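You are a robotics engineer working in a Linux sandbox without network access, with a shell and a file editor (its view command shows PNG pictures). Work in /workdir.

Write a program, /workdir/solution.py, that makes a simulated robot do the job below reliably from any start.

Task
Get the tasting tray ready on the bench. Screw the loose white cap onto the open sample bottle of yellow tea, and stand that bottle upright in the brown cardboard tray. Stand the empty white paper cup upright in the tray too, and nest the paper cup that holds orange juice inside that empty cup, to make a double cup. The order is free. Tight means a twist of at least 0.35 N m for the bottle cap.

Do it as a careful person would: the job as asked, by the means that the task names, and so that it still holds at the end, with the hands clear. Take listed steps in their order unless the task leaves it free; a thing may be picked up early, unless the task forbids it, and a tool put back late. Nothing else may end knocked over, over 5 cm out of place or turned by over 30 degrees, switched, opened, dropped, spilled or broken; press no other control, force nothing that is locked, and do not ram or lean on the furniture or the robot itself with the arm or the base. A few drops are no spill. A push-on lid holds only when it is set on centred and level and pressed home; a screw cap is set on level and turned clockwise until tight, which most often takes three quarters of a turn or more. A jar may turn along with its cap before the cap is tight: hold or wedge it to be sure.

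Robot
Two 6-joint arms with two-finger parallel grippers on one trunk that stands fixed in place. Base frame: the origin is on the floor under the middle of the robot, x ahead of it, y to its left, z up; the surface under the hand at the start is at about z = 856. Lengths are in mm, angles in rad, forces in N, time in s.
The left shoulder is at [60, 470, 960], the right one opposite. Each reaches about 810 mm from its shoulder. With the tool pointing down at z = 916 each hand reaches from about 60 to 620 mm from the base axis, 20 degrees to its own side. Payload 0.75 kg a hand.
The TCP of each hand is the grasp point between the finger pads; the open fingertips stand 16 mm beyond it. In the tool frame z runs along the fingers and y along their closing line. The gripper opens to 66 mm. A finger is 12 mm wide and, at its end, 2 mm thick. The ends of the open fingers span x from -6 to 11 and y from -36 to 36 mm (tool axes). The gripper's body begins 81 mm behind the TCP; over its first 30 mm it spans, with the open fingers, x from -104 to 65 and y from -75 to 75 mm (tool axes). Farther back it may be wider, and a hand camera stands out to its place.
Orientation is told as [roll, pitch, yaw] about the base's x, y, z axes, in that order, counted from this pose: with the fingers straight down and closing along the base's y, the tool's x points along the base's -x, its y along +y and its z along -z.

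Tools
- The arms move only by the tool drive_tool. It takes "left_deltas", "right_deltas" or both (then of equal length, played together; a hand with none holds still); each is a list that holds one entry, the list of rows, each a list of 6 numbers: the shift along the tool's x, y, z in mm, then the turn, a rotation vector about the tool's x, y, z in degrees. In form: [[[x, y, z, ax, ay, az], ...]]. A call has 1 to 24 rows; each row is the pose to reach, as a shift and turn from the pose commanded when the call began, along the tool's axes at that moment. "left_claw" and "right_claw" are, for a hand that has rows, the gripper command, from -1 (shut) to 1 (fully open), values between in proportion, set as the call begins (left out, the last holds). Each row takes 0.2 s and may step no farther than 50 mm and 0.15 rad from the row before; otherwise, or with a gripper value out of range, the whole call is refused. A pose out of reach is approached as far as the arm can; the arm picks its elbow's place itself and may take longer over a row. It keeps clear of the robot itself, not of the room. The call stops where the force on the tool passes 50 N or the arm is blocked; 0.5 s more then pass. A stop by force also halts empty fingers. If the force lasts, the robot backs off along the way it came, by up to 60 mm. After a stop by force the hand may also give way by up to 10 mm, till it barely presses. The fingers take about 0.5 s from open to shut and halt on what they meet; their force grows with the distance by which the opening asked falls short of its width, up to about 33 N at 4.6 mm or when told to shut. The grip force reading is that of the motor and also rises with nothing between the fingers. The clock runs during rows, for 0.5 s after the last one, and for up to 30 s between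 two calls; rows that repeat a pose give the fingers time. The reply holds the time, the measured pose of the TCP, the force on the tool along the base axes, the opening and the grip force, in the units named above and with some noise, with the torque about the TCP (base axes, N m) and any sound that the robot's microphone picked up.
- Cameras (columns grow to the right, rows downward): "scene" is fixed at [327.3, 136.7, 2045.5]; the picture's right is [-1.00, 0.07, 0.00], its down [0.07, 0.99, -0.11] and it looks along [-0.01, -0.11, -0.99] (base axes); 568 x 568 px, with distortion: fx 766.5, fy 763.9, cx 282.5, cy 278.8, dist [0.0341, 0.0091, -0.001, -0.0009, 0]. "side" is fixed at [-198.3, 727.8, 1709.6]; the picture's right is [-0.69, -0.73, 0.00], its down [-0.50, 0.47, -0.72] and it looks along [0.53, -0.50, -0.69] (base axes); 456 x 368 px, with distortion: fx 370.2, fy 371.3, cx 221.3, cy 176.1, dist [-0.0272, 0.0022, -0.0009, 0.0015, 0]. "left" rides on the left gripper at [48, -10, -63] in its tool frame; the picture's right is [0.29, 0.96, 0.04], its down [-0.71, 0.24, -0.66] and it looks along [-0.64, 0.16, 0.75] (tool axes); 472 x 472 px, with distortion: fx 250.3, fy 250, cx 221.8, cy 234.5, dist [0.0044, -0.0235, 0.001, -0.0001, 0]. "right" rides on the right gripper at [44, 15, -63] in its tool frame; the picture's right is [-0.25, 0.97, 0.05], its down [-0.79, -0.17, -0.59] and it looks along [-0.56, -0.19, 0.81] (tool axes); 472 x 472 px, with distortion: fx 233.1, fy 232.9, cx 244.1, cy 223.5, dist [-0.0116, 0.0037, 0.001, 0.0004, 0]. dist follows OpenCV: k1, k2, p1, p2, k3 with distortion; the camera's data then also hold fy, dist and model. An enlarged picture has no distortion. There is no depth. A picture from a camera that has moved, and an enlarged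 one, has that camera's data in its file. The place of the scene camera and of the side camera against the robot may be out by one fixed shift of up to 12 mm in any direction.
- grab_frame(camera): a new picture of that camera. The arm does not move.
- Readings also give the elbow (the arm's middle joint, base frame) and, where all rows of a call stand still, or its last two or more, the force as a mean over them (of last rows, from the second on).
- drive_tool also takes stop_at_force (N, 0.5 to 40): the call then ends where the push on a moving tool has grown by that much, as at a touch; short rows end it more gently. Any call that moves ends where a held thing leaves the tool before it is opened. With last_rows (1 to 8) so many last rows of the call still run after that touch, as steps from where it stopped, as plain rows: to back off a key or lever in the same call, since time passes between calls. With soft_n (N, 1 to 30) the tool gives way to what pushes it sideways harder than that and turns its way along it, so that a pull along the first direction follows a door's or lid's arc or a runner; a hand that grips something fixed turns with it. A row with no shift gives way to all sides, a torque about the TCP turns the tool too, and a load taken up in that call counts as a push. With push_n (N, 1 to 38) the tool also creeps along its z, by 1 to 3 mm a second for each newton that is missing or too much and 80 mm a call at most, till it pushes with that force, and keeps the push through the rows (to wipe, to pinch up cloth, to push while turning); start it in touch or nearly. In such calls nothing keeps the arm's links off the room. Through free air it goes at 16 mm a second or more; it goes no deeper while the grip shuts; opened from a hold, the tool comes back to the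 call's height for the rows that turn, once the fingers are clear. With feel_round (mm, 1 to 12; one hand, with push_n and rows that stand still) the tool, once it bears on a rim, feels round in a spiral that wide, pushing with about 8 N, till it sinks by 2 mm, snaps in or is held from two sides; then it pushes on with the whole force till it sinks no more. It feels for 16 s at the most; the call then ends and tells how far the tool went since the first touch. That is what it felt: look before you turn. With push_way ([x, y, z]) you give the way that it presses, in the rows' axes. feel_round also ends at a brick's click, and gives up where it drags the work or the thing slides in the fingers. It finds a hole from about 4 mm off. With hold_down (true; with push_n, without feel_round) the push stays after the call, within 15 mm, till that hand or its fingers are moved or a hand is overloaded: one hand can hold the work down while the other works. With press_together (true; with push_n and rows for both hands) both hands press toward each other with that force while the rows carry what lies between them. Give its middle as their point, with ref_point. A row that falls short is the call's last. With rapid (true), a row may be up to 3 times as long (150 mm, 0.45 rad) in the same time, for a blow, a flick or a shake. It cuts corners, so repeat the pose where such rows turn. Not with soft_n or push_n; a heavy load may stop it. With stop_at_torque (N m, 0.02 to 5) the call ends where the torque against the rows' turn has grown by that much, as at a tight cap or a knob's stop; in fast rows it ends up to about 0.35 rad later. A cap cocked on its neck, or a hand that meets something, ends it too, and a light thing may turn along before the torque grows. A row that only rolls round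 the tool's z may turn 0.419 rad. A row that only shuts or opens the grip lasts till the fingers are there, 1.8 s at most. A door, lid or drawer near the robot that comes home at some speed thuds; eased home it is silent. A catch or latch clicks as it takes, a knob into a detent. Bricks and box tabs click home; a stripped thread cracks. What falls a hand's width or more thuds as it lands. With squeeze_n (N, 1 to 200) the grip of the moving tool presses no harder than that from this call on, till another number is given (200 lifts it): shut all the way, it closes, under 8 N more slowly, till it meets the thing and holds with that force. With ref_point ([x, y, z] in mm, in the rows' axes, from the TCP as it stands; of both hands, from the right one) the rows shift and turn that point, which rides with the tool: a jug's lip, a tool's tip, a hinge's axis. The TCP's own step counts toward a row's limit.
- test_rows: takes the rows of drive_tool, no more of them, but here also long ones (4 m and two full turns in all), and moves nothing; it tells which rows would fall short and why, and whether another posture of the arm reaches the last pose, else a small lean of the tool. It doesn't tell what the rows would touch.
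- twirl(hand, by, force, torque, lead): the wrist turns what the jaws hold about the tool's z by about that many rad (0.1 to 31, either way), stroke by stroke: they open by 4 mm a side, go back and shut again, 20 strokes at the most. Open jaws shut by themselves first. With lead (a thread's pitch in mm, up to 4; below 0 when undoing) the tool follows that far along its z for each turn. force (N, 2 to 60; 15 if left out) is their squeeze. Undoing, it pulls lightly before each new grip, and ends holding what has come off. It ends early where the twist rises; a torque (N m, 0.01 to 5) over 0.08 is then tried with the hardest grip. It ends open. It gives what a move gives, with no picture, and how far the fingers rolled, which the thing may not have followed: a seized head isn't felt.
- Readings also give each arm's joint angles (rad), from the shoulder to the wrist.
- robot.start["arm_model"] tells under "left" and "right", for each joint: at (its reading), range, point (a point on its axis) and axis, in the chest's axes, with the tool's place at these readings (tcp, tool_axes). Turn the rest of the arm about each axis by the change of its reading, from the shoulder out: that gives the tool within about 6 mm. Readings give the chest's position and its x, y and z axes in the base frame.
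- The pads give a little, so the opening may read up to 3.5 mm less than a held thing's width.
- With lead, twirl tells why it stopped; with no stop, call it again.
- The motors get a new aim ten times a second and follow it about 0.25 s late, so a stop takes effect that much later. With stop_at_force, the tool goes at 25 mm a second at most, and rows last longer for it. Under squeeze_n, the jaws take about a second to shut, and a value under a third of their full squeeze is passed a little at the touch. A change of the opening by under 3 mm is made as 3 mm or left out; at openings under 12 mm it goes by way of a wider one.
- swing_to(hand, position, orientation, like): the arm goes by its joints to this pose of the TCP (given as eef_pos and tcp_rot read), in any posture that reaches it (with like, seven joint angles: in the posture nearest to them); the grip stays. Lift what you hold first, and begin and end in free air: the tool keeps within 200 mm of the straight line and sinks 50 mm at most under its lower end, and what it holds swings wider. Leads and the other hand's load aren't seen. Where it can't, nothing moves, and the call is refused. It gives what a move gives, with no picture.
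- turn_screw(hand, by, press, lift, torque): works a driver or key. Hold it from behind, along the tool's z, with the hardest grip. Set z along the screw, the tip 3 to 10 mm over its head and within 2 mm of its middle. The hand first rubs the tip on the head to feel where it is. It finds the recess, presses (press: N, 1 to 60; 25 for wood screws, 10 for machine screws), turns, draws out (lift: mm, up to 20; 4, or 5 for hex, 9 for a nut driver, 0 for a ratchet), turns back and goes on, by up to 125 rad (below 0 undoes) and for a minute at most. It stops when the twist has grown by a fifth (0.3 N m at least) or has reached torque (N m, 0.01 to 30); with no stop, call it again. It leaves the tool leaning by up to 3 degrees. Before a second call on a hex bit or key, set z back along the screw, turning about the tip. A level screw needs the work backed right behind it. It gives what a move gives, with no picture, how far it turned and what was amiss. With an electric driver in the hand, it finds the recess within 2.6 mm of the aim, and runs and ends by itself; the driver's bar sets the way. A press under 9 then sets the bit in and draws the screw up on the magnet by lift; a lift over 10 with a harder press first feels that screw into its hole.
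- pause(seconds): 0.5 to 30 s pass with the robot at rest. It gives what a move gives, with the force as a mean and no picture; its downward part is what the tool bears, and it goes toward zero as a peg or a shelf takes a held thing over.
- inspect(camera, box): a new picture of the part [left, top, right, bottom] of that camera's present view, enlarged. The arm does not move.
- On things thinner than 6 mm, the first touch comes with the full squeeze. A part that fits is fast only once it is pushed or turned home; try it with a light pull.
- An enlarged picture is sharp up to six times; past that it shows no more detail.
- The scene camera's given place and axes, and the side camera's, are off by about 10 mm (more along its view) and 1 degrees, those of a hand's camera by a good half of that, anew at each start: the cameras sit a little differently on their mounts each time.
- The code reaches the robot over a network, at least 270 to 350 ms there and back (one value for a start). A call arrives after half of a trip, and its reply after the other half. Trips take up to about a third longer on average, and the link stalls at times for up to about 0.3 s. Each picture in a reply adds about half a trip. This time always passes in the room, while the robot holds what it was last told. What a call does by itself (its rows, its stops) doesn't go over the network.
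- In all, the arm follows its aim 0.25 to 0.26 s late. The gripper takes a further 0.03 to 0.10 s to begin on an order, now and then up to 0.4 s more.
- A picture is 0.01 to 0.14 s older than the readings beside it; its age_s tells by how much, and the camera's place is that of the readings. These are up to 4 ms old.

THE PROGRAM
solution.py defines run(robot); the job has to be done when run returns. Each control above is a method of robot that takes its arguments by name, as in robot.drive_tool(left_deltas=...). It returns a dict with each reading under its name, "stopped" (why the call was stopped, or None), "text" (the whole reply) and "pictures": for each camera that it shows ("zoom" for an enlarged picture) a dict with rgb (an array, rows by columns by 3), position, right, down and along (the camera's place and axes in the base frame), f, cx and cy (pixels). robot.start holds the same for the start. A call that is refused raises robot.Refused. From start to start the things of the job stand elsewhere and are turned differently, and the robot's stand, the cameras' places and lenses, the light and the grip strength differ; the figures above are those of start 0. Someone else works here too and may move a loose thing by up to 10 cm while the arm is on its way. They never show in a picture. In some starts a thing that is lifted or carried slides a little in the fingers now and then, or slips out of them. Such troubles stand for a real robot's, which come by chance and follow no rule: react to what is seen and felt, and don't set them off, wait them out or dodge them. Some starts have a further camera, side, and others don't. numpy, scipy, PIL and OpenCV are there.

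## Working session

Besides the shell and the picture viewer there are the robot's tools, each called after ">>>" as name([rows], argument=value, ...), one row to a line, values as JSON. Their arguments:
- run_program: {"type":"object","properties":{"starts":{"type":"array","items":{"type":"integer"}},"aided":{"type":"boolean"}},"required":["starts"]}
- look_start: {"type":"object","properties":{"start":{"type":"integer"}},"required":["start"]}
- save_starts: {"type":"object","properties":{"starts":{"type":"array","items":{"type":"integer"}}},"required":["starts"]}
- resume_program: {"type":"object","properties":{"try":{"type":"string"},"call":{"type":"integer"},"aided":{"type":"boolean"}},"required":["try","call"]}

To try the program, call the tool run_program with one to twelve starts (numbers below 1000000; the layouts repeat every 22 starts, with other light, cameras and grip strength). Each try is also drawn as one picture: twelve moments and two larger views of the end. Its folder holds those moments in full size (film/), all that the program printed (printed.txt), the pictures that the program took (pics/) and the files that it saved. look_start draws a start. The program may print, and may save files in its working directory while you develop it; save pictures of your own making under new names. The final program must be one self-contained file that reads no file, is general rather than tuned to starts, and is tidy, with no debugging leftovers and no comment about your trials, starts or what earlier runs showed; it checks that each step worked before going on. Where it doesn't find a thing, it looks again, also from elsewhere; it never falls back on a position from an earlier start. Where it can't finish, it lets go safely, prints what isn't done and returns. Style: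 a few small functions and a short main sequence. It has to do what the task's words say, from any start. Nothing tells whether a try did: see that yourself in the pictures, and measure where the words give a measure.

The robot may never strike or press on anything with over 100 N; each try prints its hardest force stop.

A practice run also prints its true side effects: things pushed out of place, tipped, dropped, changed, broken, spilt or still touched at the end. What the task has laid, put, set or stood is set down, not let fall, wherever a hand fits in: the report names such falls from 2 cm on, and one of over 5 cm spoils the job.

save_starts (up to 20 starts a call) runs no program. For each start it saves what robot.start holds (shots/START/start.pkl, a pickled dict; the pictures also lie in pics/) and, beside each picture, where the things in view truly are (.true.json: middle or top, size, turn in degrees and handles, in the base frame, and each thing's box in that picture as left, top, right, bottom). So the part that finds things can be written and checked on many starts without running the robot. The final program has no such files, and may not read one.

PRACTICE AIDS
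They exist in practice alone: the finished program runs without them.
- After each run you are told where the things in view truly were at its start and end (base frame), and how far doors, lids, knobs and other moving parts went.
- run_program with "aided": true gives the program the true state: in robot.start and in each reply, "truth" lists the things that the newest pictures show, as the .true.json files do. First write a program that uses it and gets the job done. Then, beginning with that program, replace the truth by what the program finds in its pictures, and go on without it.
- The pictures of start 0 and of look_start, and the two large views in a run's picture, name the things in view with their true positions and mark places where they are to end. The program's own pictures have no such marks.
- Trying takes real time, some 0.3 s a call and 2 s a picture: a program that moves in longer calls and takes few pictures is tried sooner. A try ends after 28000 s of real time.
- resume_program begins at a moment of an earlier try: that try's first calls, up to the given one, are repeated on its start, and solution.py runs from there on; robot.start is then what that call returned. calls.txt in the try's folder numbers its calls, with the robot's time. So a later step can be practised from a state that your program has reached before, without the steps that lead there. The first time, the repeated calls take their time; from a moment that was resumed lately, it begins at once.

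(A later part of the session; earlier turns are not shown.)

View /workdir/dev/v.png

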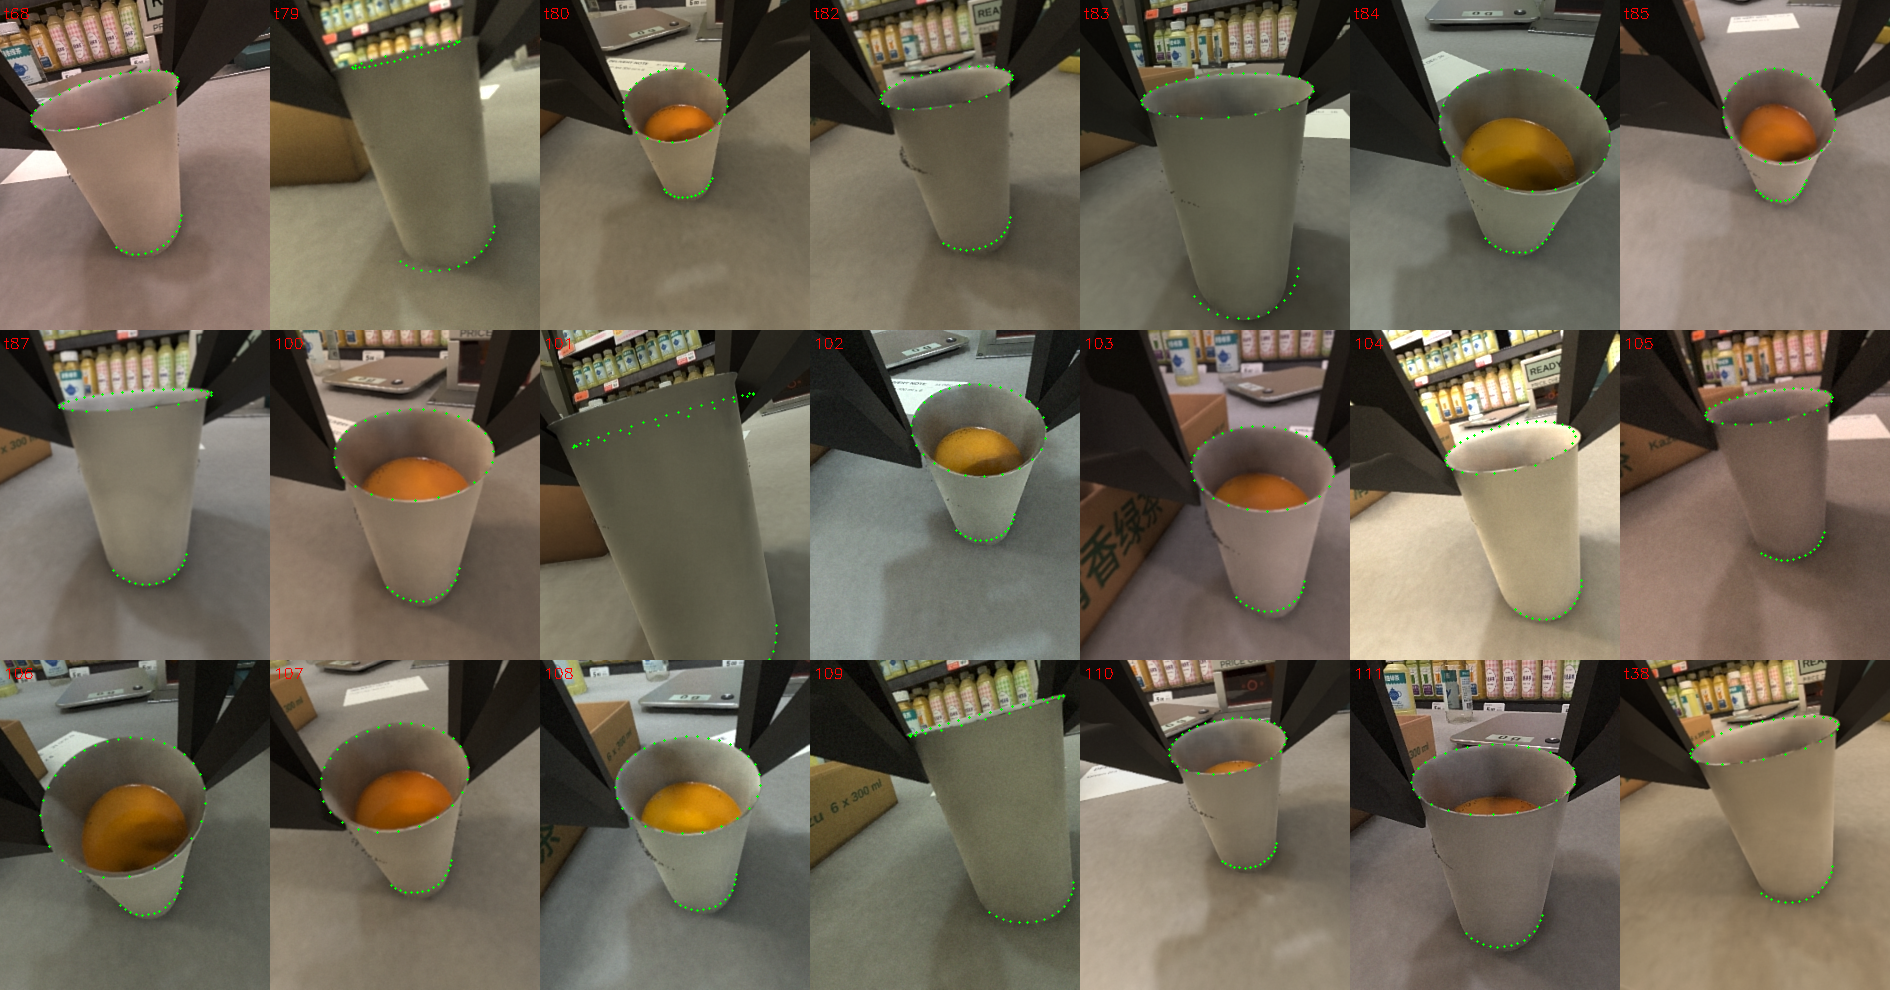

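```bash
cd /workdir && wc -l src/*.py && cat src/a_head.py
```

```text
  328 src/a_head.py
  148 src/b_see.py
  127 src/c_plan.py
  335 src/d_job.py
   46 src/z_dev.py
  984 total
"""Get the tasting tray ready: cap the sample bottle, stand it in the tray, and double the cups there.

The hands first look around and calibrate their joints and cameras from those pictures.
All places below are in that calibrated frame, in mm.
"""
from dataclasses import dataclass, replace
from itertools import combinations, product

import cv2
import numpy as np
from scipy.optimize import least_squares
from scipy.spatial.transform import Rotation

UP = np.array([0.0, 0.0, 1.0])
LEVEL = 1 - UP
STILL = [[0] * 6]
FINGERS_DOWN = np.diag([-1.0, 1.0, -1.0])
JOINTS = [0, 1, 3, 4, 5, 6]  # the readings that belong to real joints
ARM_LENGTH, HAND_LENGTH = 606.0, 200.0  # shoulder to wrist, wrist to TCP
ROUGH_BENCH = 860.0
# Likely size of an arm's errors: joint zeros (deg), camera shift (mm), camera turn (deg).
ERROR_SIZE = np.array([1, .4, .5, 2.5, 1.5, 2, 6, 4, 6, .35, .35, .01])
# Where the left hand looks around (the right one mirrors it): x, y, height, lean, tilt, yaw.
SURVEY = [(290, 340, 290, 0, 0, -20), (390, 340, 250, 10, 20, 15), (450, 260, 230, 0, 0, -55),
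          (440, 160, 230, -10, 25, -25), (350, 140, 260, 0, 5, 0), (290, 150, 220, 15, 40, -15),
          (270, 240, 230, -10, 15, 25), (350, 270, 230, 0, 45, -45), (340, 230, 270, 10, -10, -35),
          (300, 320, 220, -15, 15, -70), (260, 370, 260, 0, 30, -25)]


class Unfinished(Exception):
    """A step could not be done."""


def require(condition, trouble):
    if not condition:
        raise Unfinished(trouble)


def excess(value, limit, scale):
    return (np.maximum(value - limit, 0) / scale) ** 2


def unit(v):
    return v / np.linalg.norm(v, axis=-1, keepdims=True)


def turn(degrees):
    return Rotation.from_rotvec(degrees, degrees=True).as_matrix()


def attitude(lean, tilt, yaw):
    """Tool axes for fingers that point `tilt` degrees from straight down, towards `yaw`."""
    return Rotation.from_euler("xyz", [lean, -tilt, yaw], degrees=True).as_matrix() @ FINGERS_DOWN


class View:
    """A picture of a hand camera, with the camera's place and axes."""

    def __init__(self, arm, picture):
        self.arm, self.rgb, self.joints = arm, picture["rgb"], arm.joint_lines()
        self.lens = np.array([[picture["f"], 0, picture["cx"]],
                              [0, picture.get("fy", picture["f"]), picture["cy"]], [0, 0, 1]])
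        self.dist = np.array(picture.get("dist", np.zeros(5)), float)
        self.read = (np.array(picture["position"]), np.array([picture[k] for k in ("right", "down", "along")]).T)
        self.tool_axes = arm.reading()[1]
        self.correct(arm.errors)

    def correct(self, errors):
        place = self.read[0] + self.tool_axes @ errors[6:9]
        axes = turn(self.tool_axes @ errors[9:]) @ self.read[1]
        self.place, self.axes = corrected(place, axes, self.joints, errors)

    def rays(self, pixels):
        flat = cv2.undistortPoints(pixels.reshape(-1, 1, 2), self.lens, self.dist)[:, 0]
        return unit(np.c_[flat, np.ones(len(flat))])

    def pixels(self, points):
        q = ((points - self.place) @ self.axes).astype(np.float32)
        depth = np.maximum(q[..., 2], 1e-3)
        x, y = np.clip(q[..., 0] / depth, -9, 9), np.clip(q[..., 1] / depth, -9, 9)
        k1, k2, p1, p2, k3 = self.dist.tolist()
        r = np.minimum(x * x + y * y, 2.0)
        gain = 1 + r * (k1 + r * (k2 + r * k3)) + 2 * (p1 * y + p2 * x)
        flat = np.stack([x * gain + p2 * r, y * gain + p1 * r], -1)
        return flat * np.float32(self.lens.diagonal()[:2]) + np.float32(self.lens[:2, 2])


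def corrected(place, axes, joints, errors):
    """Where a pose on the hand truly is, given the errors of the joints' zeros."""
    spins = turn(joints[1] * errors[:6, None])
    for point, spin in zip(joints[0][::-1], spins[::-1]):
        place, axes = spin @ (place - point) + point, spin @ axes
    return place, axes


class Arm:
    """One arm, moved by its calibrated pose. Both arms share the newest readings."""

    def __init__(self, robot, side, readings):
        self.robot, self.side, self.readings = robot, side, readings
        self.model = robot.start["arm_model"][side]
        self.shoulder = self.joint_lines()[0][1]
        self.sign = np.sign(self.shoulder[1])
        self.errors = np.zeros(len(ERROR_SIZE))
        self.pull = np.zeros(6)  # where each motor stands in its joint's play, from -1 to 1
        self.load, self.taken_with = None, None  # what the hand carries, and the tool axes that it was taken with
        self.sag = 0  # how much lower than meant it was gripped

    def __getitem__(self, name):
        return np.array(self.readings[f"{self.side}_{name}"])

    def reading(self):
        return self["eef_pos"], Rotation.from_euler("xyz", self["tcp_rot"]).as_matrix() @ FINGERS_DOWN

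    def pose(self):
        return corrected(*self.reading(), self.joint_lines(), self.errors)

    def joint_lines(self):
        """A point on each joint's axis, and that axis, from the shoulder out."""
        spin, shift, points, axes = np.eye(3), np.array(self.readings["chest position"]), [], []
        for j in JOINTS:
            points.append(spin @ self.model["point"][j] + shift)
            axes.append(unit(spin @ self.model["axis"][j]))
            more = turn(axes[-1] * np.degrees(self["joint angles"][j] - self.model["at"][j]))
            spin, shift = more @ spin, more @ (shift - points[-1]) + points[-1]
        return np.array(points), np.array(axes)

    def facing(self, place, tilt, swivel=0):
        """Tool axes for fingers that point `tilt` degrees from straight down, `swivel` degrees off the arm's line."""
        out = place - self.shoulder
        return attitude(0, tilt, np.degrees(np.arctan2(out[1], out[0])) + swivel)

    def strain(self, place, axes, bend=1):
        """Above 0 where a pose stretches the arm far, or doesn't bend the wrist down (1) or up (-1)."""
        out = place - HAND_LENGTH * axes[:, 2] - self.shoulder
        stretch = np.linalg.norm(out)
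        dip = np.arccos(min(stretch / ARM_LENGTH, 1)) - np.arcsin(out[2] / stretch)
        under_forearm = -np.cos(dip) * UP - np.sin(dip) * unit(out * LEVEL)
        return excess(stretch, 545, 12) + excess(0.25, bend * under_forearm @ axes[:, 2], 0.06)

    def call(self, tool, **args):
        try:
            reply = getattr(self.robot, tool)(**args)
        except self.robot.Refused as refusal:
            raise Unfinished(f"the {self.side} arm refused a move ({refusal})") from refusal
        self.readings.update(reply)
        return reply

    def effects(self):
        """How each joint shifts (mm) and turns (deg) the tool, per rad."""
        points, lines = self.joint_lines()
        return np.c_[np.cross(lines, self["eef_pos"] - points), np.degrees(lines)].T

    def in_joints(self, step):
        return np.linalg.lstsq(self.effects(), step, rcond=0.003)[0]

    def play(self):
        """Half of the turn that each joint has to be told before it reverses. The shoulder's grows with the reach."""
        reach = np.linalg.norm((self.joint_lines()[0][4] - self.shoulder) * LEVEL)
        return np.array([4.5, 13 + 0.053 * reach, 15.5, 3, 8.5, 4]) / 2000

    def step_to(self, place, axes, start=None):
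        here, now = start or self.pose()
        return np.r_[place - here, Rotation.from_matrix(axes @ now.T).as_rotvec(degrees=True)]

    def spare_shoulder(self, step):
        """The nearest step in which the shoulder, which sticks most, stays still. The wrist leans instead."""
        effects, weights = np.delete(self.effects(), 1, 1), np.repeat([1, 0.3], 3)
        return effects @ np.linalg.lstsq(effects * weights[:, None], step * weights, rcond=0.01)[0]

    def rows(self, step, pace):
        """Rows that take up the joints' play and ease along a straight step, at about `pace` mm a row."""
        count = int(np.ceil(max(np.linalg.norm(step[:3]) / pace, np.linalg.norm(step[3:]) / 5.5, 2)))
        along = np.arange(1, min(count, 24) + 1)[:, None] / min(count, 24)
        turns = self.in_joints(step)
        take_up = self.effects() @ ((np.sign(turns) - self.pull) * self.play() * (np.abs(turns) > 0.001))
        steps = take_up + step * along ** 2 * (3 - 2 * along) * min(1, 24 / count)
        return (steps.reshape(-1, 3) @ self.reading()[1]).reshape(-1, 6)

    def drive(self, rows, claw=None, **options):
        options[f"{self.side}_deltas"] = [np.asarray(rows, float).tolist()]
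        if claw is not None:
            options[f"{self.side}_claw"] = float(claw)
        before, (here, axes) = self["joint angles"], self.reading()
        shift, spin = np.reshape(rows[-1], (2, 3)) @ axes.T
        reply = self.call("drive_tool", **options)
        told = np.sign(self.in_joints(np.r_[shift, spin]))
        followed = told * (self["joint angles"] - before)[JOINTS] > 0.004
        short = self.in_joints(self.step_to(here + shift, turn(spin) @ axes, self.reading()))
        self.pull = np.where(followed, told, np.clip(self.pull + short / self.play(), -1, 1))
        return reply

    def follow(self, rows):
        stopped = self.drive(rows)["stopped"]
        require(not stopped, f"the {self.side} hand was held up ({stopped})")

    def move(self, place, axes, pace=25):
        for _ in range(4):
            step = self.step_to(place, axes)
            rows = self.rows(step if abs(self.in_joints(step)[1]) > 0.008 else self.spare_shoulder(step), pace)
            self.follow(rows)
            if len(rows) < 24:
                break
        require(np.linalg.norm(self.pose()[0] - place) < 45, f"the {self.side} hand could not reach its goal")

    def nudge(self, place, axes, slack=(0.8, 0.8, 1.5)):
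        """Take up what the soft joints have left of a move."""
        for _ in range(6):
            step = self.step_to(place, axes)
            if (np.abs(step[:3]) < slack).all() or self.has_landed():
                break
            step[np.abs(step) < np.r_[np.multiply(slack, 0.5), 1, 1, 1]] = 0
            self.follow(self.rows(self.spare_shoulder(step), 3))

    def approach(self, place, axes, stops, way=-UP, slack=(0.8, 0.8, 1.5)):
        """Ease the last stretch along `way`, getting back on the line at `stops` mm before the end."""
        for short in stops:
            self.move(place - short * way, axes, 6)
            self.nudge(place - way * ((place - self.pose()[0]) @ way), axes, (1.5, 1.5, 3))
            if self.has_landed():
                return
        self.move(place, axes, 3)
        self.nudge(place, axes, slack)

    def lift(self, height):
        place, axes = self.pose()
        self.move(place + height * UP, axes, 8)

    def roll(self, to, pace=23, **options):
        """Turn the hand about its own axis till the last joint reads `to` degrees; less is clockwise."""
        by = np.degrees(self["joint angles"][-1]) - to
        count = min(24, int(abs(by) / pace) + 1)
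        return self.drive(np.linspace(0, [0, 0, 0, 0, 0, by], count + 1)[1:], **options)

    def swing(self, place, axes):
        """Go by the joints, for ways on which the wrist passes through straight."""
        like = self["joint angles"] * [1, 1, 1, 1, 0, 0, 0]
        angles = Rotation.from_matrix(axes @ FINGERS_DOWN).as_euler("xyz")
        self.call("swing_to", hand=self.side, position=place.tolist(), orientation=angles.tolist(), like=like.tolist())

    def holds(self, thing):
        return thing.widths[0] < self["grip_width"] < thing.widths[1]

    def has_landed(self):
        """Whether the load bears on something. It does so early where it has slid in the fingers."""
        return self.load and (self["force"][2] > 16 or self["grip_force"] > 1.2 * self.load.squeeze)

    def check_grip(self, thing):
        require(self.holds(thing), f"the {thing.name} is not in the {self.side} hand")

    def grip(self, thing):
        self.drive(STILL * 4, -1, squeeze_n=thing.squeeze)
        self.check_grip(thing)

    def release(self):
        """Open the hand. Where something halts the fingers, rise a little and try again."""
        for _ in range(3):
            self.drive(STILL, 1)
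            if self["grip_width"] > 62:
                self.load = None
                return
            self.lift(5)
        raise Unfinished(f"the {self.side} hand did not open")

    def look(self):
        return View(self, self.robot.grab_frame(camera=self.side)["pictures"][self.side])


def survey(arms, outward=0):
    """Look at the bench from many poses with both hands."""
    views = []
    for x, y, height, lean, tilt, yaw in SURVEY:
        rows = [arm.rows(arm.step_to(np.array([x, (y + outward) * arm.sign, ROUGH_BENCH + height]),
                                     attitude(lean * arm.sign, tilt, yaw * arm.sign)), 28) for arm in arms]
        count = min(24, max(map(len, rows)) + 1)
        arms[0].call("drive_tool", **{f"{arm.side}_deltas": [np.pad(r, ((0, count - len(r)), (0, 0)), "edge").tolist()]
                                      for arm, r in zip(arms, rows)})
        views += [arm.look() for arm in arms]
    return views


def match_features(views):
    """For each feature seen in two views: the views' numbers, its number in the first, and both rays in camera axes."""
    sift = cv2.SIFT_create(1500, contrastThreshold=0.02, enable_precise_upscale=True)
    spots, looks, pairs, rays = [], [], [], []
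    for view in views:
        keys, codes = sift.detectAndCompute(cv2.cvtColor(view.rgb, cv2.COLOR_RGB2GRAY), None)
        spots.append(np.array([key.pt for key in keys]))
        looks.append(np.sqrt(codes / codes.sum(1, keepdims=True)))
    for i, j in combinations(range(len(views)), 2):
        unlike = 1 - looks[i] @ looks[j].T
        best, two = unlike.argmin(1), np.partition(unlike, 1, axis=1)
        good = (unlike.argmin(0)[best] == np.arange(len(best))) & (two[:, 0] < 0.6 * two[:, 1])
        good &= np.linalg.norm(spots[i] - spots[j][best], axis=1) > 4  # the fingers never move in the picture
        if good.any():
            pairs += [(i, j, feature) for feature in np.flatnonzero(good)]
            rays.append(np.stack([views[i].rays(spots[i][good]), views[j].rays(spots[j][best[good]])], 1))
    return np.array(pairs), np.vstack(rays)


def calibrate(arms, views):
    """Find the errors of both arms that make all rays to the same feature meet. Returns how many matches agree."""
    pairs, rays = match_features(views)

    def misses(guess, pooled):
        for arm, errors in zip(arms, guess.reshape(2, -1)):
            arm.errors = errors * ERROR_SIZE
        for view in views:
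            view.correct(view.arm.errors)
        places = np.array([view.place for view in views])
        first, second = np.einsum("nkij,nkj->kni", np.array([view.axes for view in views])[pairs[:, :2]], rays)
        base = places[pairs[:, 0]] - places[pairs[:, 1]]
        apart, sweep = np.cross(second, first), np.cross(base, second)
        group = pairs[:, 2] * len(views) + pairs[:, 0] if pooled else np.arange(len(pairs))
        nearness = np.bincount(group, (apart * sweep).sum(1))[group] / np.bincount(group, (sweep ** 2).sum(1))[group]
        return unit(first + np.clip(nearness, 0, 0.01)[:, None] * base) - second

    def costs(guess, scale, pooled):
        miss = misses(guess, pooled) / scale
        size = (miss ** 2).sum(1, keepdims=True) + 1e-12
        return np.r_[(miss * np.sqrt(np.log1p(size) / size)).ravel(), guess]

    guess = np.zeros(2 * len(ERROR_SIZE))
    for scale, pooled in ((0.05, False), (0.012, False), (0.003, False), (0.005, True), (0.002, True)):
        near = np.linalg.norm(misses(guess, pooled), axis=1) < 5 * scale
        pairs, rays = pairs[near], rays[near]
        guess = least_squares(costs, guess, args=(scale, pooled), max_nfev=8).x
    return np.sum(np.linalg.norm(misses(guess, True), axis=1) < 0.003)
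```

```bash
cd /workdir && cat src/b_see.py
```

```text
@dataclass(frozen=True)
class Thing:
    """A round thing. It is seen by a level circle `mark` above its foot."""
    name: str
    height: float
    radius: float
    mark: float
    edges: tuple  # (radius, weight); where `power` is 1, a weight above 0 means brighter outside
    power: int
    sure: float  # the least vote for its circle
    hold: float  # the height at which it is gripped
    ahead: float  # how far beyond the TCP the fingers grip it
    widths: tuple  # the least and the greatest opening of a hand that holds it
    squeeze: float


TRAY_FLOOR, TRAY_RIM, NESTED = 4.5, 56.0, 25.0
CAP = Thing("cap", 16.3, 20, 16.3, ((19.05, -1.0),), 1, 0.65, 10, 9, (35, 43), 32)
BOTTLE = Thing("bottle", 146, 29, 133.3, ((19.9, -0.6), (16.8, 0.6)), 1, 0.46, 83, 0, (48, 61), 26)
CAPPED = replace(BOTTLE, name="capped bottle", height=150, mark=150, edges=((19.05, 1.0),), power=2)
EMPTY = Thing("empty cup", 66.5, 29.5, 66.5, ((29.0, 1.0),), 2, 0.36, 61, 0, (34, 61), 5.5)
JUICE = replace(EMPTY, name="juice cup", hold=68)  # the fingertips must end well over the outer cup's rim
DOUBLE = replace(EMPTY, name="double cup", height=EMPTY.height + NESTED, mark=EMPTY.mark + NESTED)
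WORK_MIDDLE, WORK_REACH = np.array([420.0, 0.0, 0.0]), (230, 470)


def level_grid(middle, reach, step):
    x, y = (np.arange(-r, r + step / 2, step) for r in np.broadcast_to(reach, 2))
    return np.stack(np.meshgrid(x, y, 0, indexing="ij"), -1)[:, :, 0] + middle


def flatten(view, grid):
    """The view's colours at the grid's points, the bench's grey being 1, and where they can be seen."""
    bright = view.rgb[::4, ::4].reshape(-1, 3)
    grey = np.median(bright[bright.min(1) > 0.6 * np.percentile(bright.min(1), 80)], axis=0)
    colours = cv2.remap(view.rgb.astype(np.float32), view.pixels(grid), None, cv2.INTER_CUBIC) / np.float32(grey)
    clear = cv2.erode(((view.rgb / grey).max(2) > 0.42).astype(np.uint8), np.ones((5, 5)), borderValue=0)
    return colours, cv2.remap(clear, view.pixels(grid), None, cv2.INTER_NEAREST).astype(np.float32)


def edge_field(view, grid):
    """The ways in which the whiteness rises, as complex numbers of a length up to 1, and where they can be seen."""
    colours, seen = flatten(view, grid)
    dx, dy = np.gradient(cv2.GaussianBlur(colours.min(2), (0, 0), 0.8))
    slope = (dx + 1j * dy) * seen
    grain = 2.5 * np.median(np.abs(slope[seen > 0])) if seen.any() else 1
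    return slope / np.hypot(np.abs(slope), grain + 1e-4), seen


def circle_votes(views, thing, grid):
    """For each point of a level grid, how well the views show the thing's circle round it, from 0 to 1."""
    step = grid[1, 0, 0] - grid[0, 0, 0]
    out = level_grid(0, step * np.ceil((thing.edges[0][0] + 4) / step), step) @ [1, 1j, 0]
    bands = [np.exp(-0.5 * ((np.abs(out) - radius) / max(0.6 * step, 0.5)) ** 2) for radius, _ in thing.edges]
    pattern = sum(w * band / band.sum() for band, (_, w) in zip(bands, thing.edges)) * np.exp(1j * thing.power * np.angle(out))
    fields, sight = 0, 0
    for view in views:
        field, seen = edge_field(view, grid)
        ray = view.place - grid
        weight = np.float32(np.clip(ray[..., 2] / np.linalg.norm(ray, axis=2) ** 2 * 300, 0, 1) ** 2)
        fields, sight = fields + weight * field ** thing.power, sight + weight * seen

    def gather(image, kernel):
        return cv2.filter2D(np.float32(image), -1, np.float32(kernel), borderType=cv2.BORDER_CONSTANT)

    votes = gather(fields.real, pattern.real) + gather(fields.imag, pattern.imag)
    return votes / np.maximum(gather(sight, bands[0] / bands[0].sum()), 0.6 + 0.012 * len(views))


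def best_circle(views, thing, middle, reach, step, rises=(0,)):
    """The middle of the best circle near `middle`, at one of the given rises above it, and its vote."""
    found = []
    for rise in rises:
        grid = level_grid(middle + rise * UP, np.add(reach, thing.edges[0][0] + 3), step)
        votes = circle_votes(views, thing, grid)
        votes[(np.abs(grid - middle)[..., :2] > reach).any(2)] = -1
        found.append((grid[np.unravel_index(votes.argmax(), votes.shape)], votes.max()))
    return max(found, key=lambda item: item[1])


def holds_juice(views, rim):
    """Whether the views into a cup show orange."""
    orange, sight = 0, 1e-6
    for view in views:
        colours, seen = flatten(view, level_grid(rim - 12 * UP, 14, 2))
        weight = seen * unit(view.place - rim)[2] ** 4
        orange += (weight * (colours[..., 2] < 0.5 * colours[..., 0])).sum()
        sight += weight.sum()
    return orange / sight > 0.15


def find(bench, views, thing, middle, reach, sure):
    """The foot of the thing, if it stands within `reach` of `middle`."""
    grid = bench.ground(level_grid(middle, np.add(reach, thing.radius + 3), 1.25)) + thing.mark * UP
    votes = circle_votes(views, thing, grid) * (np.abs(grid - middle)[..., :2] <= reach).all(2)
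    for other in set(bench.feet) & {BOTTLE, CAPPED} - {thing}:  # the bottle's body is as round as a cup's rim
        votes[np.linalg.norm((grid - bench.feet[other]) * LEVEL, axis=2) < 30] = 0
    for _ in range(3):
        peak = grid[np.unravel_index(votes.argmax(), votes.shape)]
        votes[np.linalg.norm(grid - peak, axis=2) < 30] = 0
        mark, vote = best_circle(views, thing, peak, 3, 0.5)
        note("find", thing.name, mark, "vote %.2f" % vote, "views", len(views))
        if vote > sure and (thing is BOTTLE or holds_juice(views, mark) == (thing in (JUICE, DOUBLE))):
            return mark - thing.mark * UP
        if votes.max() < sure / 2:
            break
    return None


def brownness(views, grid):
    """For each point on the bench, how brown most views show it, both there and at rim height above it."""
    browns = [np.zeros(grid.shape[:2])] * 2
    for view in views:
        colours, seen = map(np.array, zip(*(flatten(view, grid + rise * UP) for rise in (2, TRAY_RIM - 2))))
        red, green, blue = np.moveaxis(colours, -1, 0)
        brown = np.minimum(red - blue, 2.5 * (red - green)) / np.maximum(red, 0.1)
        browns.append(np.where(seen.all(0), brown.min(0), np.nan))
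    return np.nanmedian(browns, axis=0)


def find_tray(views, level):
    """The tray's middle, its two level axes and its half sizes along them."""
    grid = level_grid(WORK_MIDDLE + level * UP, (320, 420), 2)
    brown = brownness(views, grid)
    mask = cv2.morphologyEx(np.uint8(brown > 0.5 * np.percentile(brown, 98)), cv2.MORPH_OPEN, np.ones((5, 5)))
    _, pieces, figures, middles = cv2.connectedComponentsWithStats(mask)  # what stands in the tray cuts it up
    areas = np.r_[0, figures[1:, cv2.CC_STAT_AREA]]
    belongs = (areas > 450) & (np.linalg.norm(middles - middles[areas.argmax()], axis=1) < 100)
    require(belongs.any(), "the tray was not found")
    middle, size, yaw = cv2.minAreaRect(np.float32(grid[belongs[pieces], :2]))
    require(110 < min(size) and max(size) < 290, "the tray was not found")
    return np.r_[middle, level], turn(yaw * UP)[:, :2], np.divide(size, 2)


def find_front(views, level):
    """The bench's front edge, as the slope and offset of x over y."""
    grid = level_grid(np.array([290, 50, level]), (170, 300), 2)
    fields, seen = map(np.array, zip(*(edge_field(view, grid) for view in views)))
    strength = (fields ** 2).real.sum(0) / (seen.sum(0) + 2)
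    x, y = grid[:, 0, 0], grid[0, :, 1]

    def vote(line):
        rows = np.searchsorted(x, np.polyval(line, y)).clip(0, len(x) - 1)
        return np.percentile(strength[rows, np.arange(len(y))], 35)

    return max(product(np.arange(-0.25, 0.25, 0.006), x), key=vote)
```

```bash
cd /workdir && cat src/c_plan.py
```

```text
# The open hand in slices across the tool's z: z, least x, greatest x, half width along y.
HAND_SLICES = [(16, -6, 6, 39), (-10, -11, 11, 46), (-35, -17, 17, 53), (-60, -21, 21, 58), (-60, 20, 58, 28),
               (-75, 20, 70, 28), (-81, -18, 18, 77), (-100, -104, 0, 28), (-140, -104, 30, 30), (-200, -30, 30, 35)]
HAND = np.array([(x, y, z) for z, low, high, half in HAND_SLICES
                 for x in np.linspace(low, high, 4) for y in np.linspace(-half, half, 7)])
SWIVELS = np.arange(-90, 91, 15)
STEADY_HEIGHT, STEADY_TILT, STEADY_RUN = 90.0, 83.0, 65.0  # how the right hand comes to the bottle's body


class Feet(dict):
    def __missing__(self, thing):
        raise Unfinished(f"the {thing.name} was not found")


class Bench:
    """Where everything was last seen, and the room that this leaves."""

    def __init__(self):
        self.level, self.front, self.tray, self.feet, self.tight = ROUGH_BENCH, None, None, Feet(), False

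    def outside_tray(self, points):
        middle, axes, half = self.tray
        beyond = np.abs((points - middle) @ axes) - half
        return np.linalg.norm(np.maximum(beyond, 0), axis=-1) + np.minimum(beyond.max(-1), 0)

    def ground(self, points):
        """The points of the bench or the tray's floor under these points."""
        return points * LEVEL + (self.level + TRAY_FLOOR * (self.outside_tray(points) < 0))[..., None] * UP

    def in_tray(self, thing):
        return thing in self.feet and self.outside_tray(self.feet[thing]) < -22

    def gap(self, points, *but):
        """How far the points keep from the tray's walls and from the things, `but` for some."""
        gaps = [np.maximum(np.abs(self.outside_tray(points)) - 3, points[..., 2] - self.level - TRAY_RIM - 5)]
        for thing, foot in self.feet.items():
            if thing not in but:
                off = points - foot
                gaps.append(np.maximum(np.hypot(off[..., 0], off[..., 1]) - thing.radius, off[..., 2] - thing.height))
        return np.min(gaps)

    def trouble(self, arm, place, axes, *but, bend=1):
        return arm.strain(place, axes, bend) + excess(14, self.gap(place + HAND @ axes.T, *but), 4)

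    def free_spots(self, thing):
        """Places on the bench, in front of the left arm, where the thing has room to stand."""
        spots = level_grid(np.array([360, 150, self.level]), (140, 230), 10).reshape(-1, 3)
        room = np.minimum(spots[:, 0] - np.polyval(self.front, spots[:, 1]) - 8, self.outside_tray(spots))
        spots = [spot for spot in spots[room > thing.radius + 18] if self.gap(spot, thing, CAP) > thing.radius + 15]
        require(spots, f"there is no room for the {thing.name}")
        return spots


def grip_place(thing, foot, axes):
    return foot + thing.hold * UP - thing.ahead * axes[:, 2]


def best_swivel(bench, arm, thing, foot, tilt, lift, *but):
    """The least trouble of gripping a thing at `foot` and lifting it, and the tool axes for that."""
    def trouble(swivel):
        axes = arm.facing(foot, tilt, swivel)
        place = grip_place(thing, foot, axes)
        return bench.trouble(arm, place, axes, thing, *but) + arm.strain(place + lift * UP, axes) + abs(swivel) / 90

    swivel = min(SWIVELS, key=trouble)
    return trouble(swivel), arm.facing(foot, tilt, swivel)


def plan_carry(bench, arm, thing, goal, lift, *but):
    """Tool axes for taking a thing and for setting it down, with one tilt, so that it stays upright."""
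    plans = []
    for tilt in range(0, 51, 5):
        (first, take), (second, leave) = (best_swivel(bench, arm, thing, foot, tilt, lift, *skip)
                                          for foot, skip in ((bench.feet[thing], ()), (goal, but)))
        plans.append((first + second + abs(tilt - 15) / 30, take, leave, tilt))
    note("plan", thing.name, [(round(p[0], 1), p[3]) for p in sorted(plans, key=lambda p: p[0])[:1]])
    return min(plans, key=lambda plan: plan[0])[1:3]


def plan_tray(bench, left, right):
    """Places in the tray for the cups and for the bottle: apart, and each as near its arm as may be."""
    spots = level_grid(bench.tray[0] + TRAY_FLOOR * UP, 90, 4).reshape(-1, 3)
    cups, bottles = (np.array([bench.feet[thing] for thing in things if bench.in_tray(thing)] or
                              spots[bench.outside_tray(spots) < -margin])
                     for things, margin in (((EMPTY, DOUBLE), 48), ((CAPPED,), 48)))
    far = [np.linalg.norm((places - arm.shoulder) * LEVEL, axis=1) for places, arm in ((cups, right), (bottles, left))]
    crowded = excess(90, np.linalg.norm(cups[:, None] - bottles, axis=2), 0.5)
    cost = excess(far[0], 520, 30)[:, None] + excess(far[1], 520, 30) + crowded
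    i, j = np.unravel_index(cost.argmin(), cost.shape)
    return cups[i], bottles[j]


def plan_steady(bench, right, foot):
    """The least trouble of sliding the right hand round a bottle at `foot`, and the tool axes for that."""
    def trouble(axes):
        return max(bench.trouble(right, foot + STEADY_HEIGHT * UP - back * axes[:, 2], axes, BOTTLE, CAPPED, CAP, bend=-1)
                   for back in (0, STEADY_RUN / 2, STEADY_RUN))

    choices = [(trouble(axes) + abs(swivel) / 40, axes)
               for swivel in (0, -15, -30) for axes in [right.facing(foot, STEADY_TILT, swivel)]]
    return min(choices, key=lambda choice: choice[0])


def plan_meeting(bench, left, right, bottle):
    """A place for the bottle where the right hand can hold it and the left one can turn its cap."""
    def trouble(spot):
        above = left.strain(spot + 200 * UP, FINGERS_DOWN)
        cap_in_way = CAP in bench.feet and np.linalg.norm(spot - bench.feet[CAP]) < 110
        way = np.linalg.norm(spot - bench.feet[bottle])
        return plan_steady(bench, right, spot)[0] + above + 0.7 * cap_in_way + way / 300 + 0.5 * (way > 0)

    spot = min(bench.free_spots(bottle) + [bench.feet[bottle]], key=trouble)
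    note("meeting", spot, "%.1f" % trouble(spot))
    return spot


def plan_aside(bench, left, meeting):
    """A place for the cap, out of the bottle's way and easy to reach from straight above."""
    def trouble(spot):
        near = min(np.linalg.norm(spot - meeting), np.linalg.norm(spot - bench.feet[BOTTLE]) + 30)
        way = np.linalg.norm(spot - bench.feet[CAP])
        return (left.strain(spot + 200 * UP, FINGERS_DOWN) + excess(135, near, 10) +
                excess(70, bench.outside_tray(spot), 10) + way / 300)

    return min(bench.free_spots(CAP), key=trouble)
```

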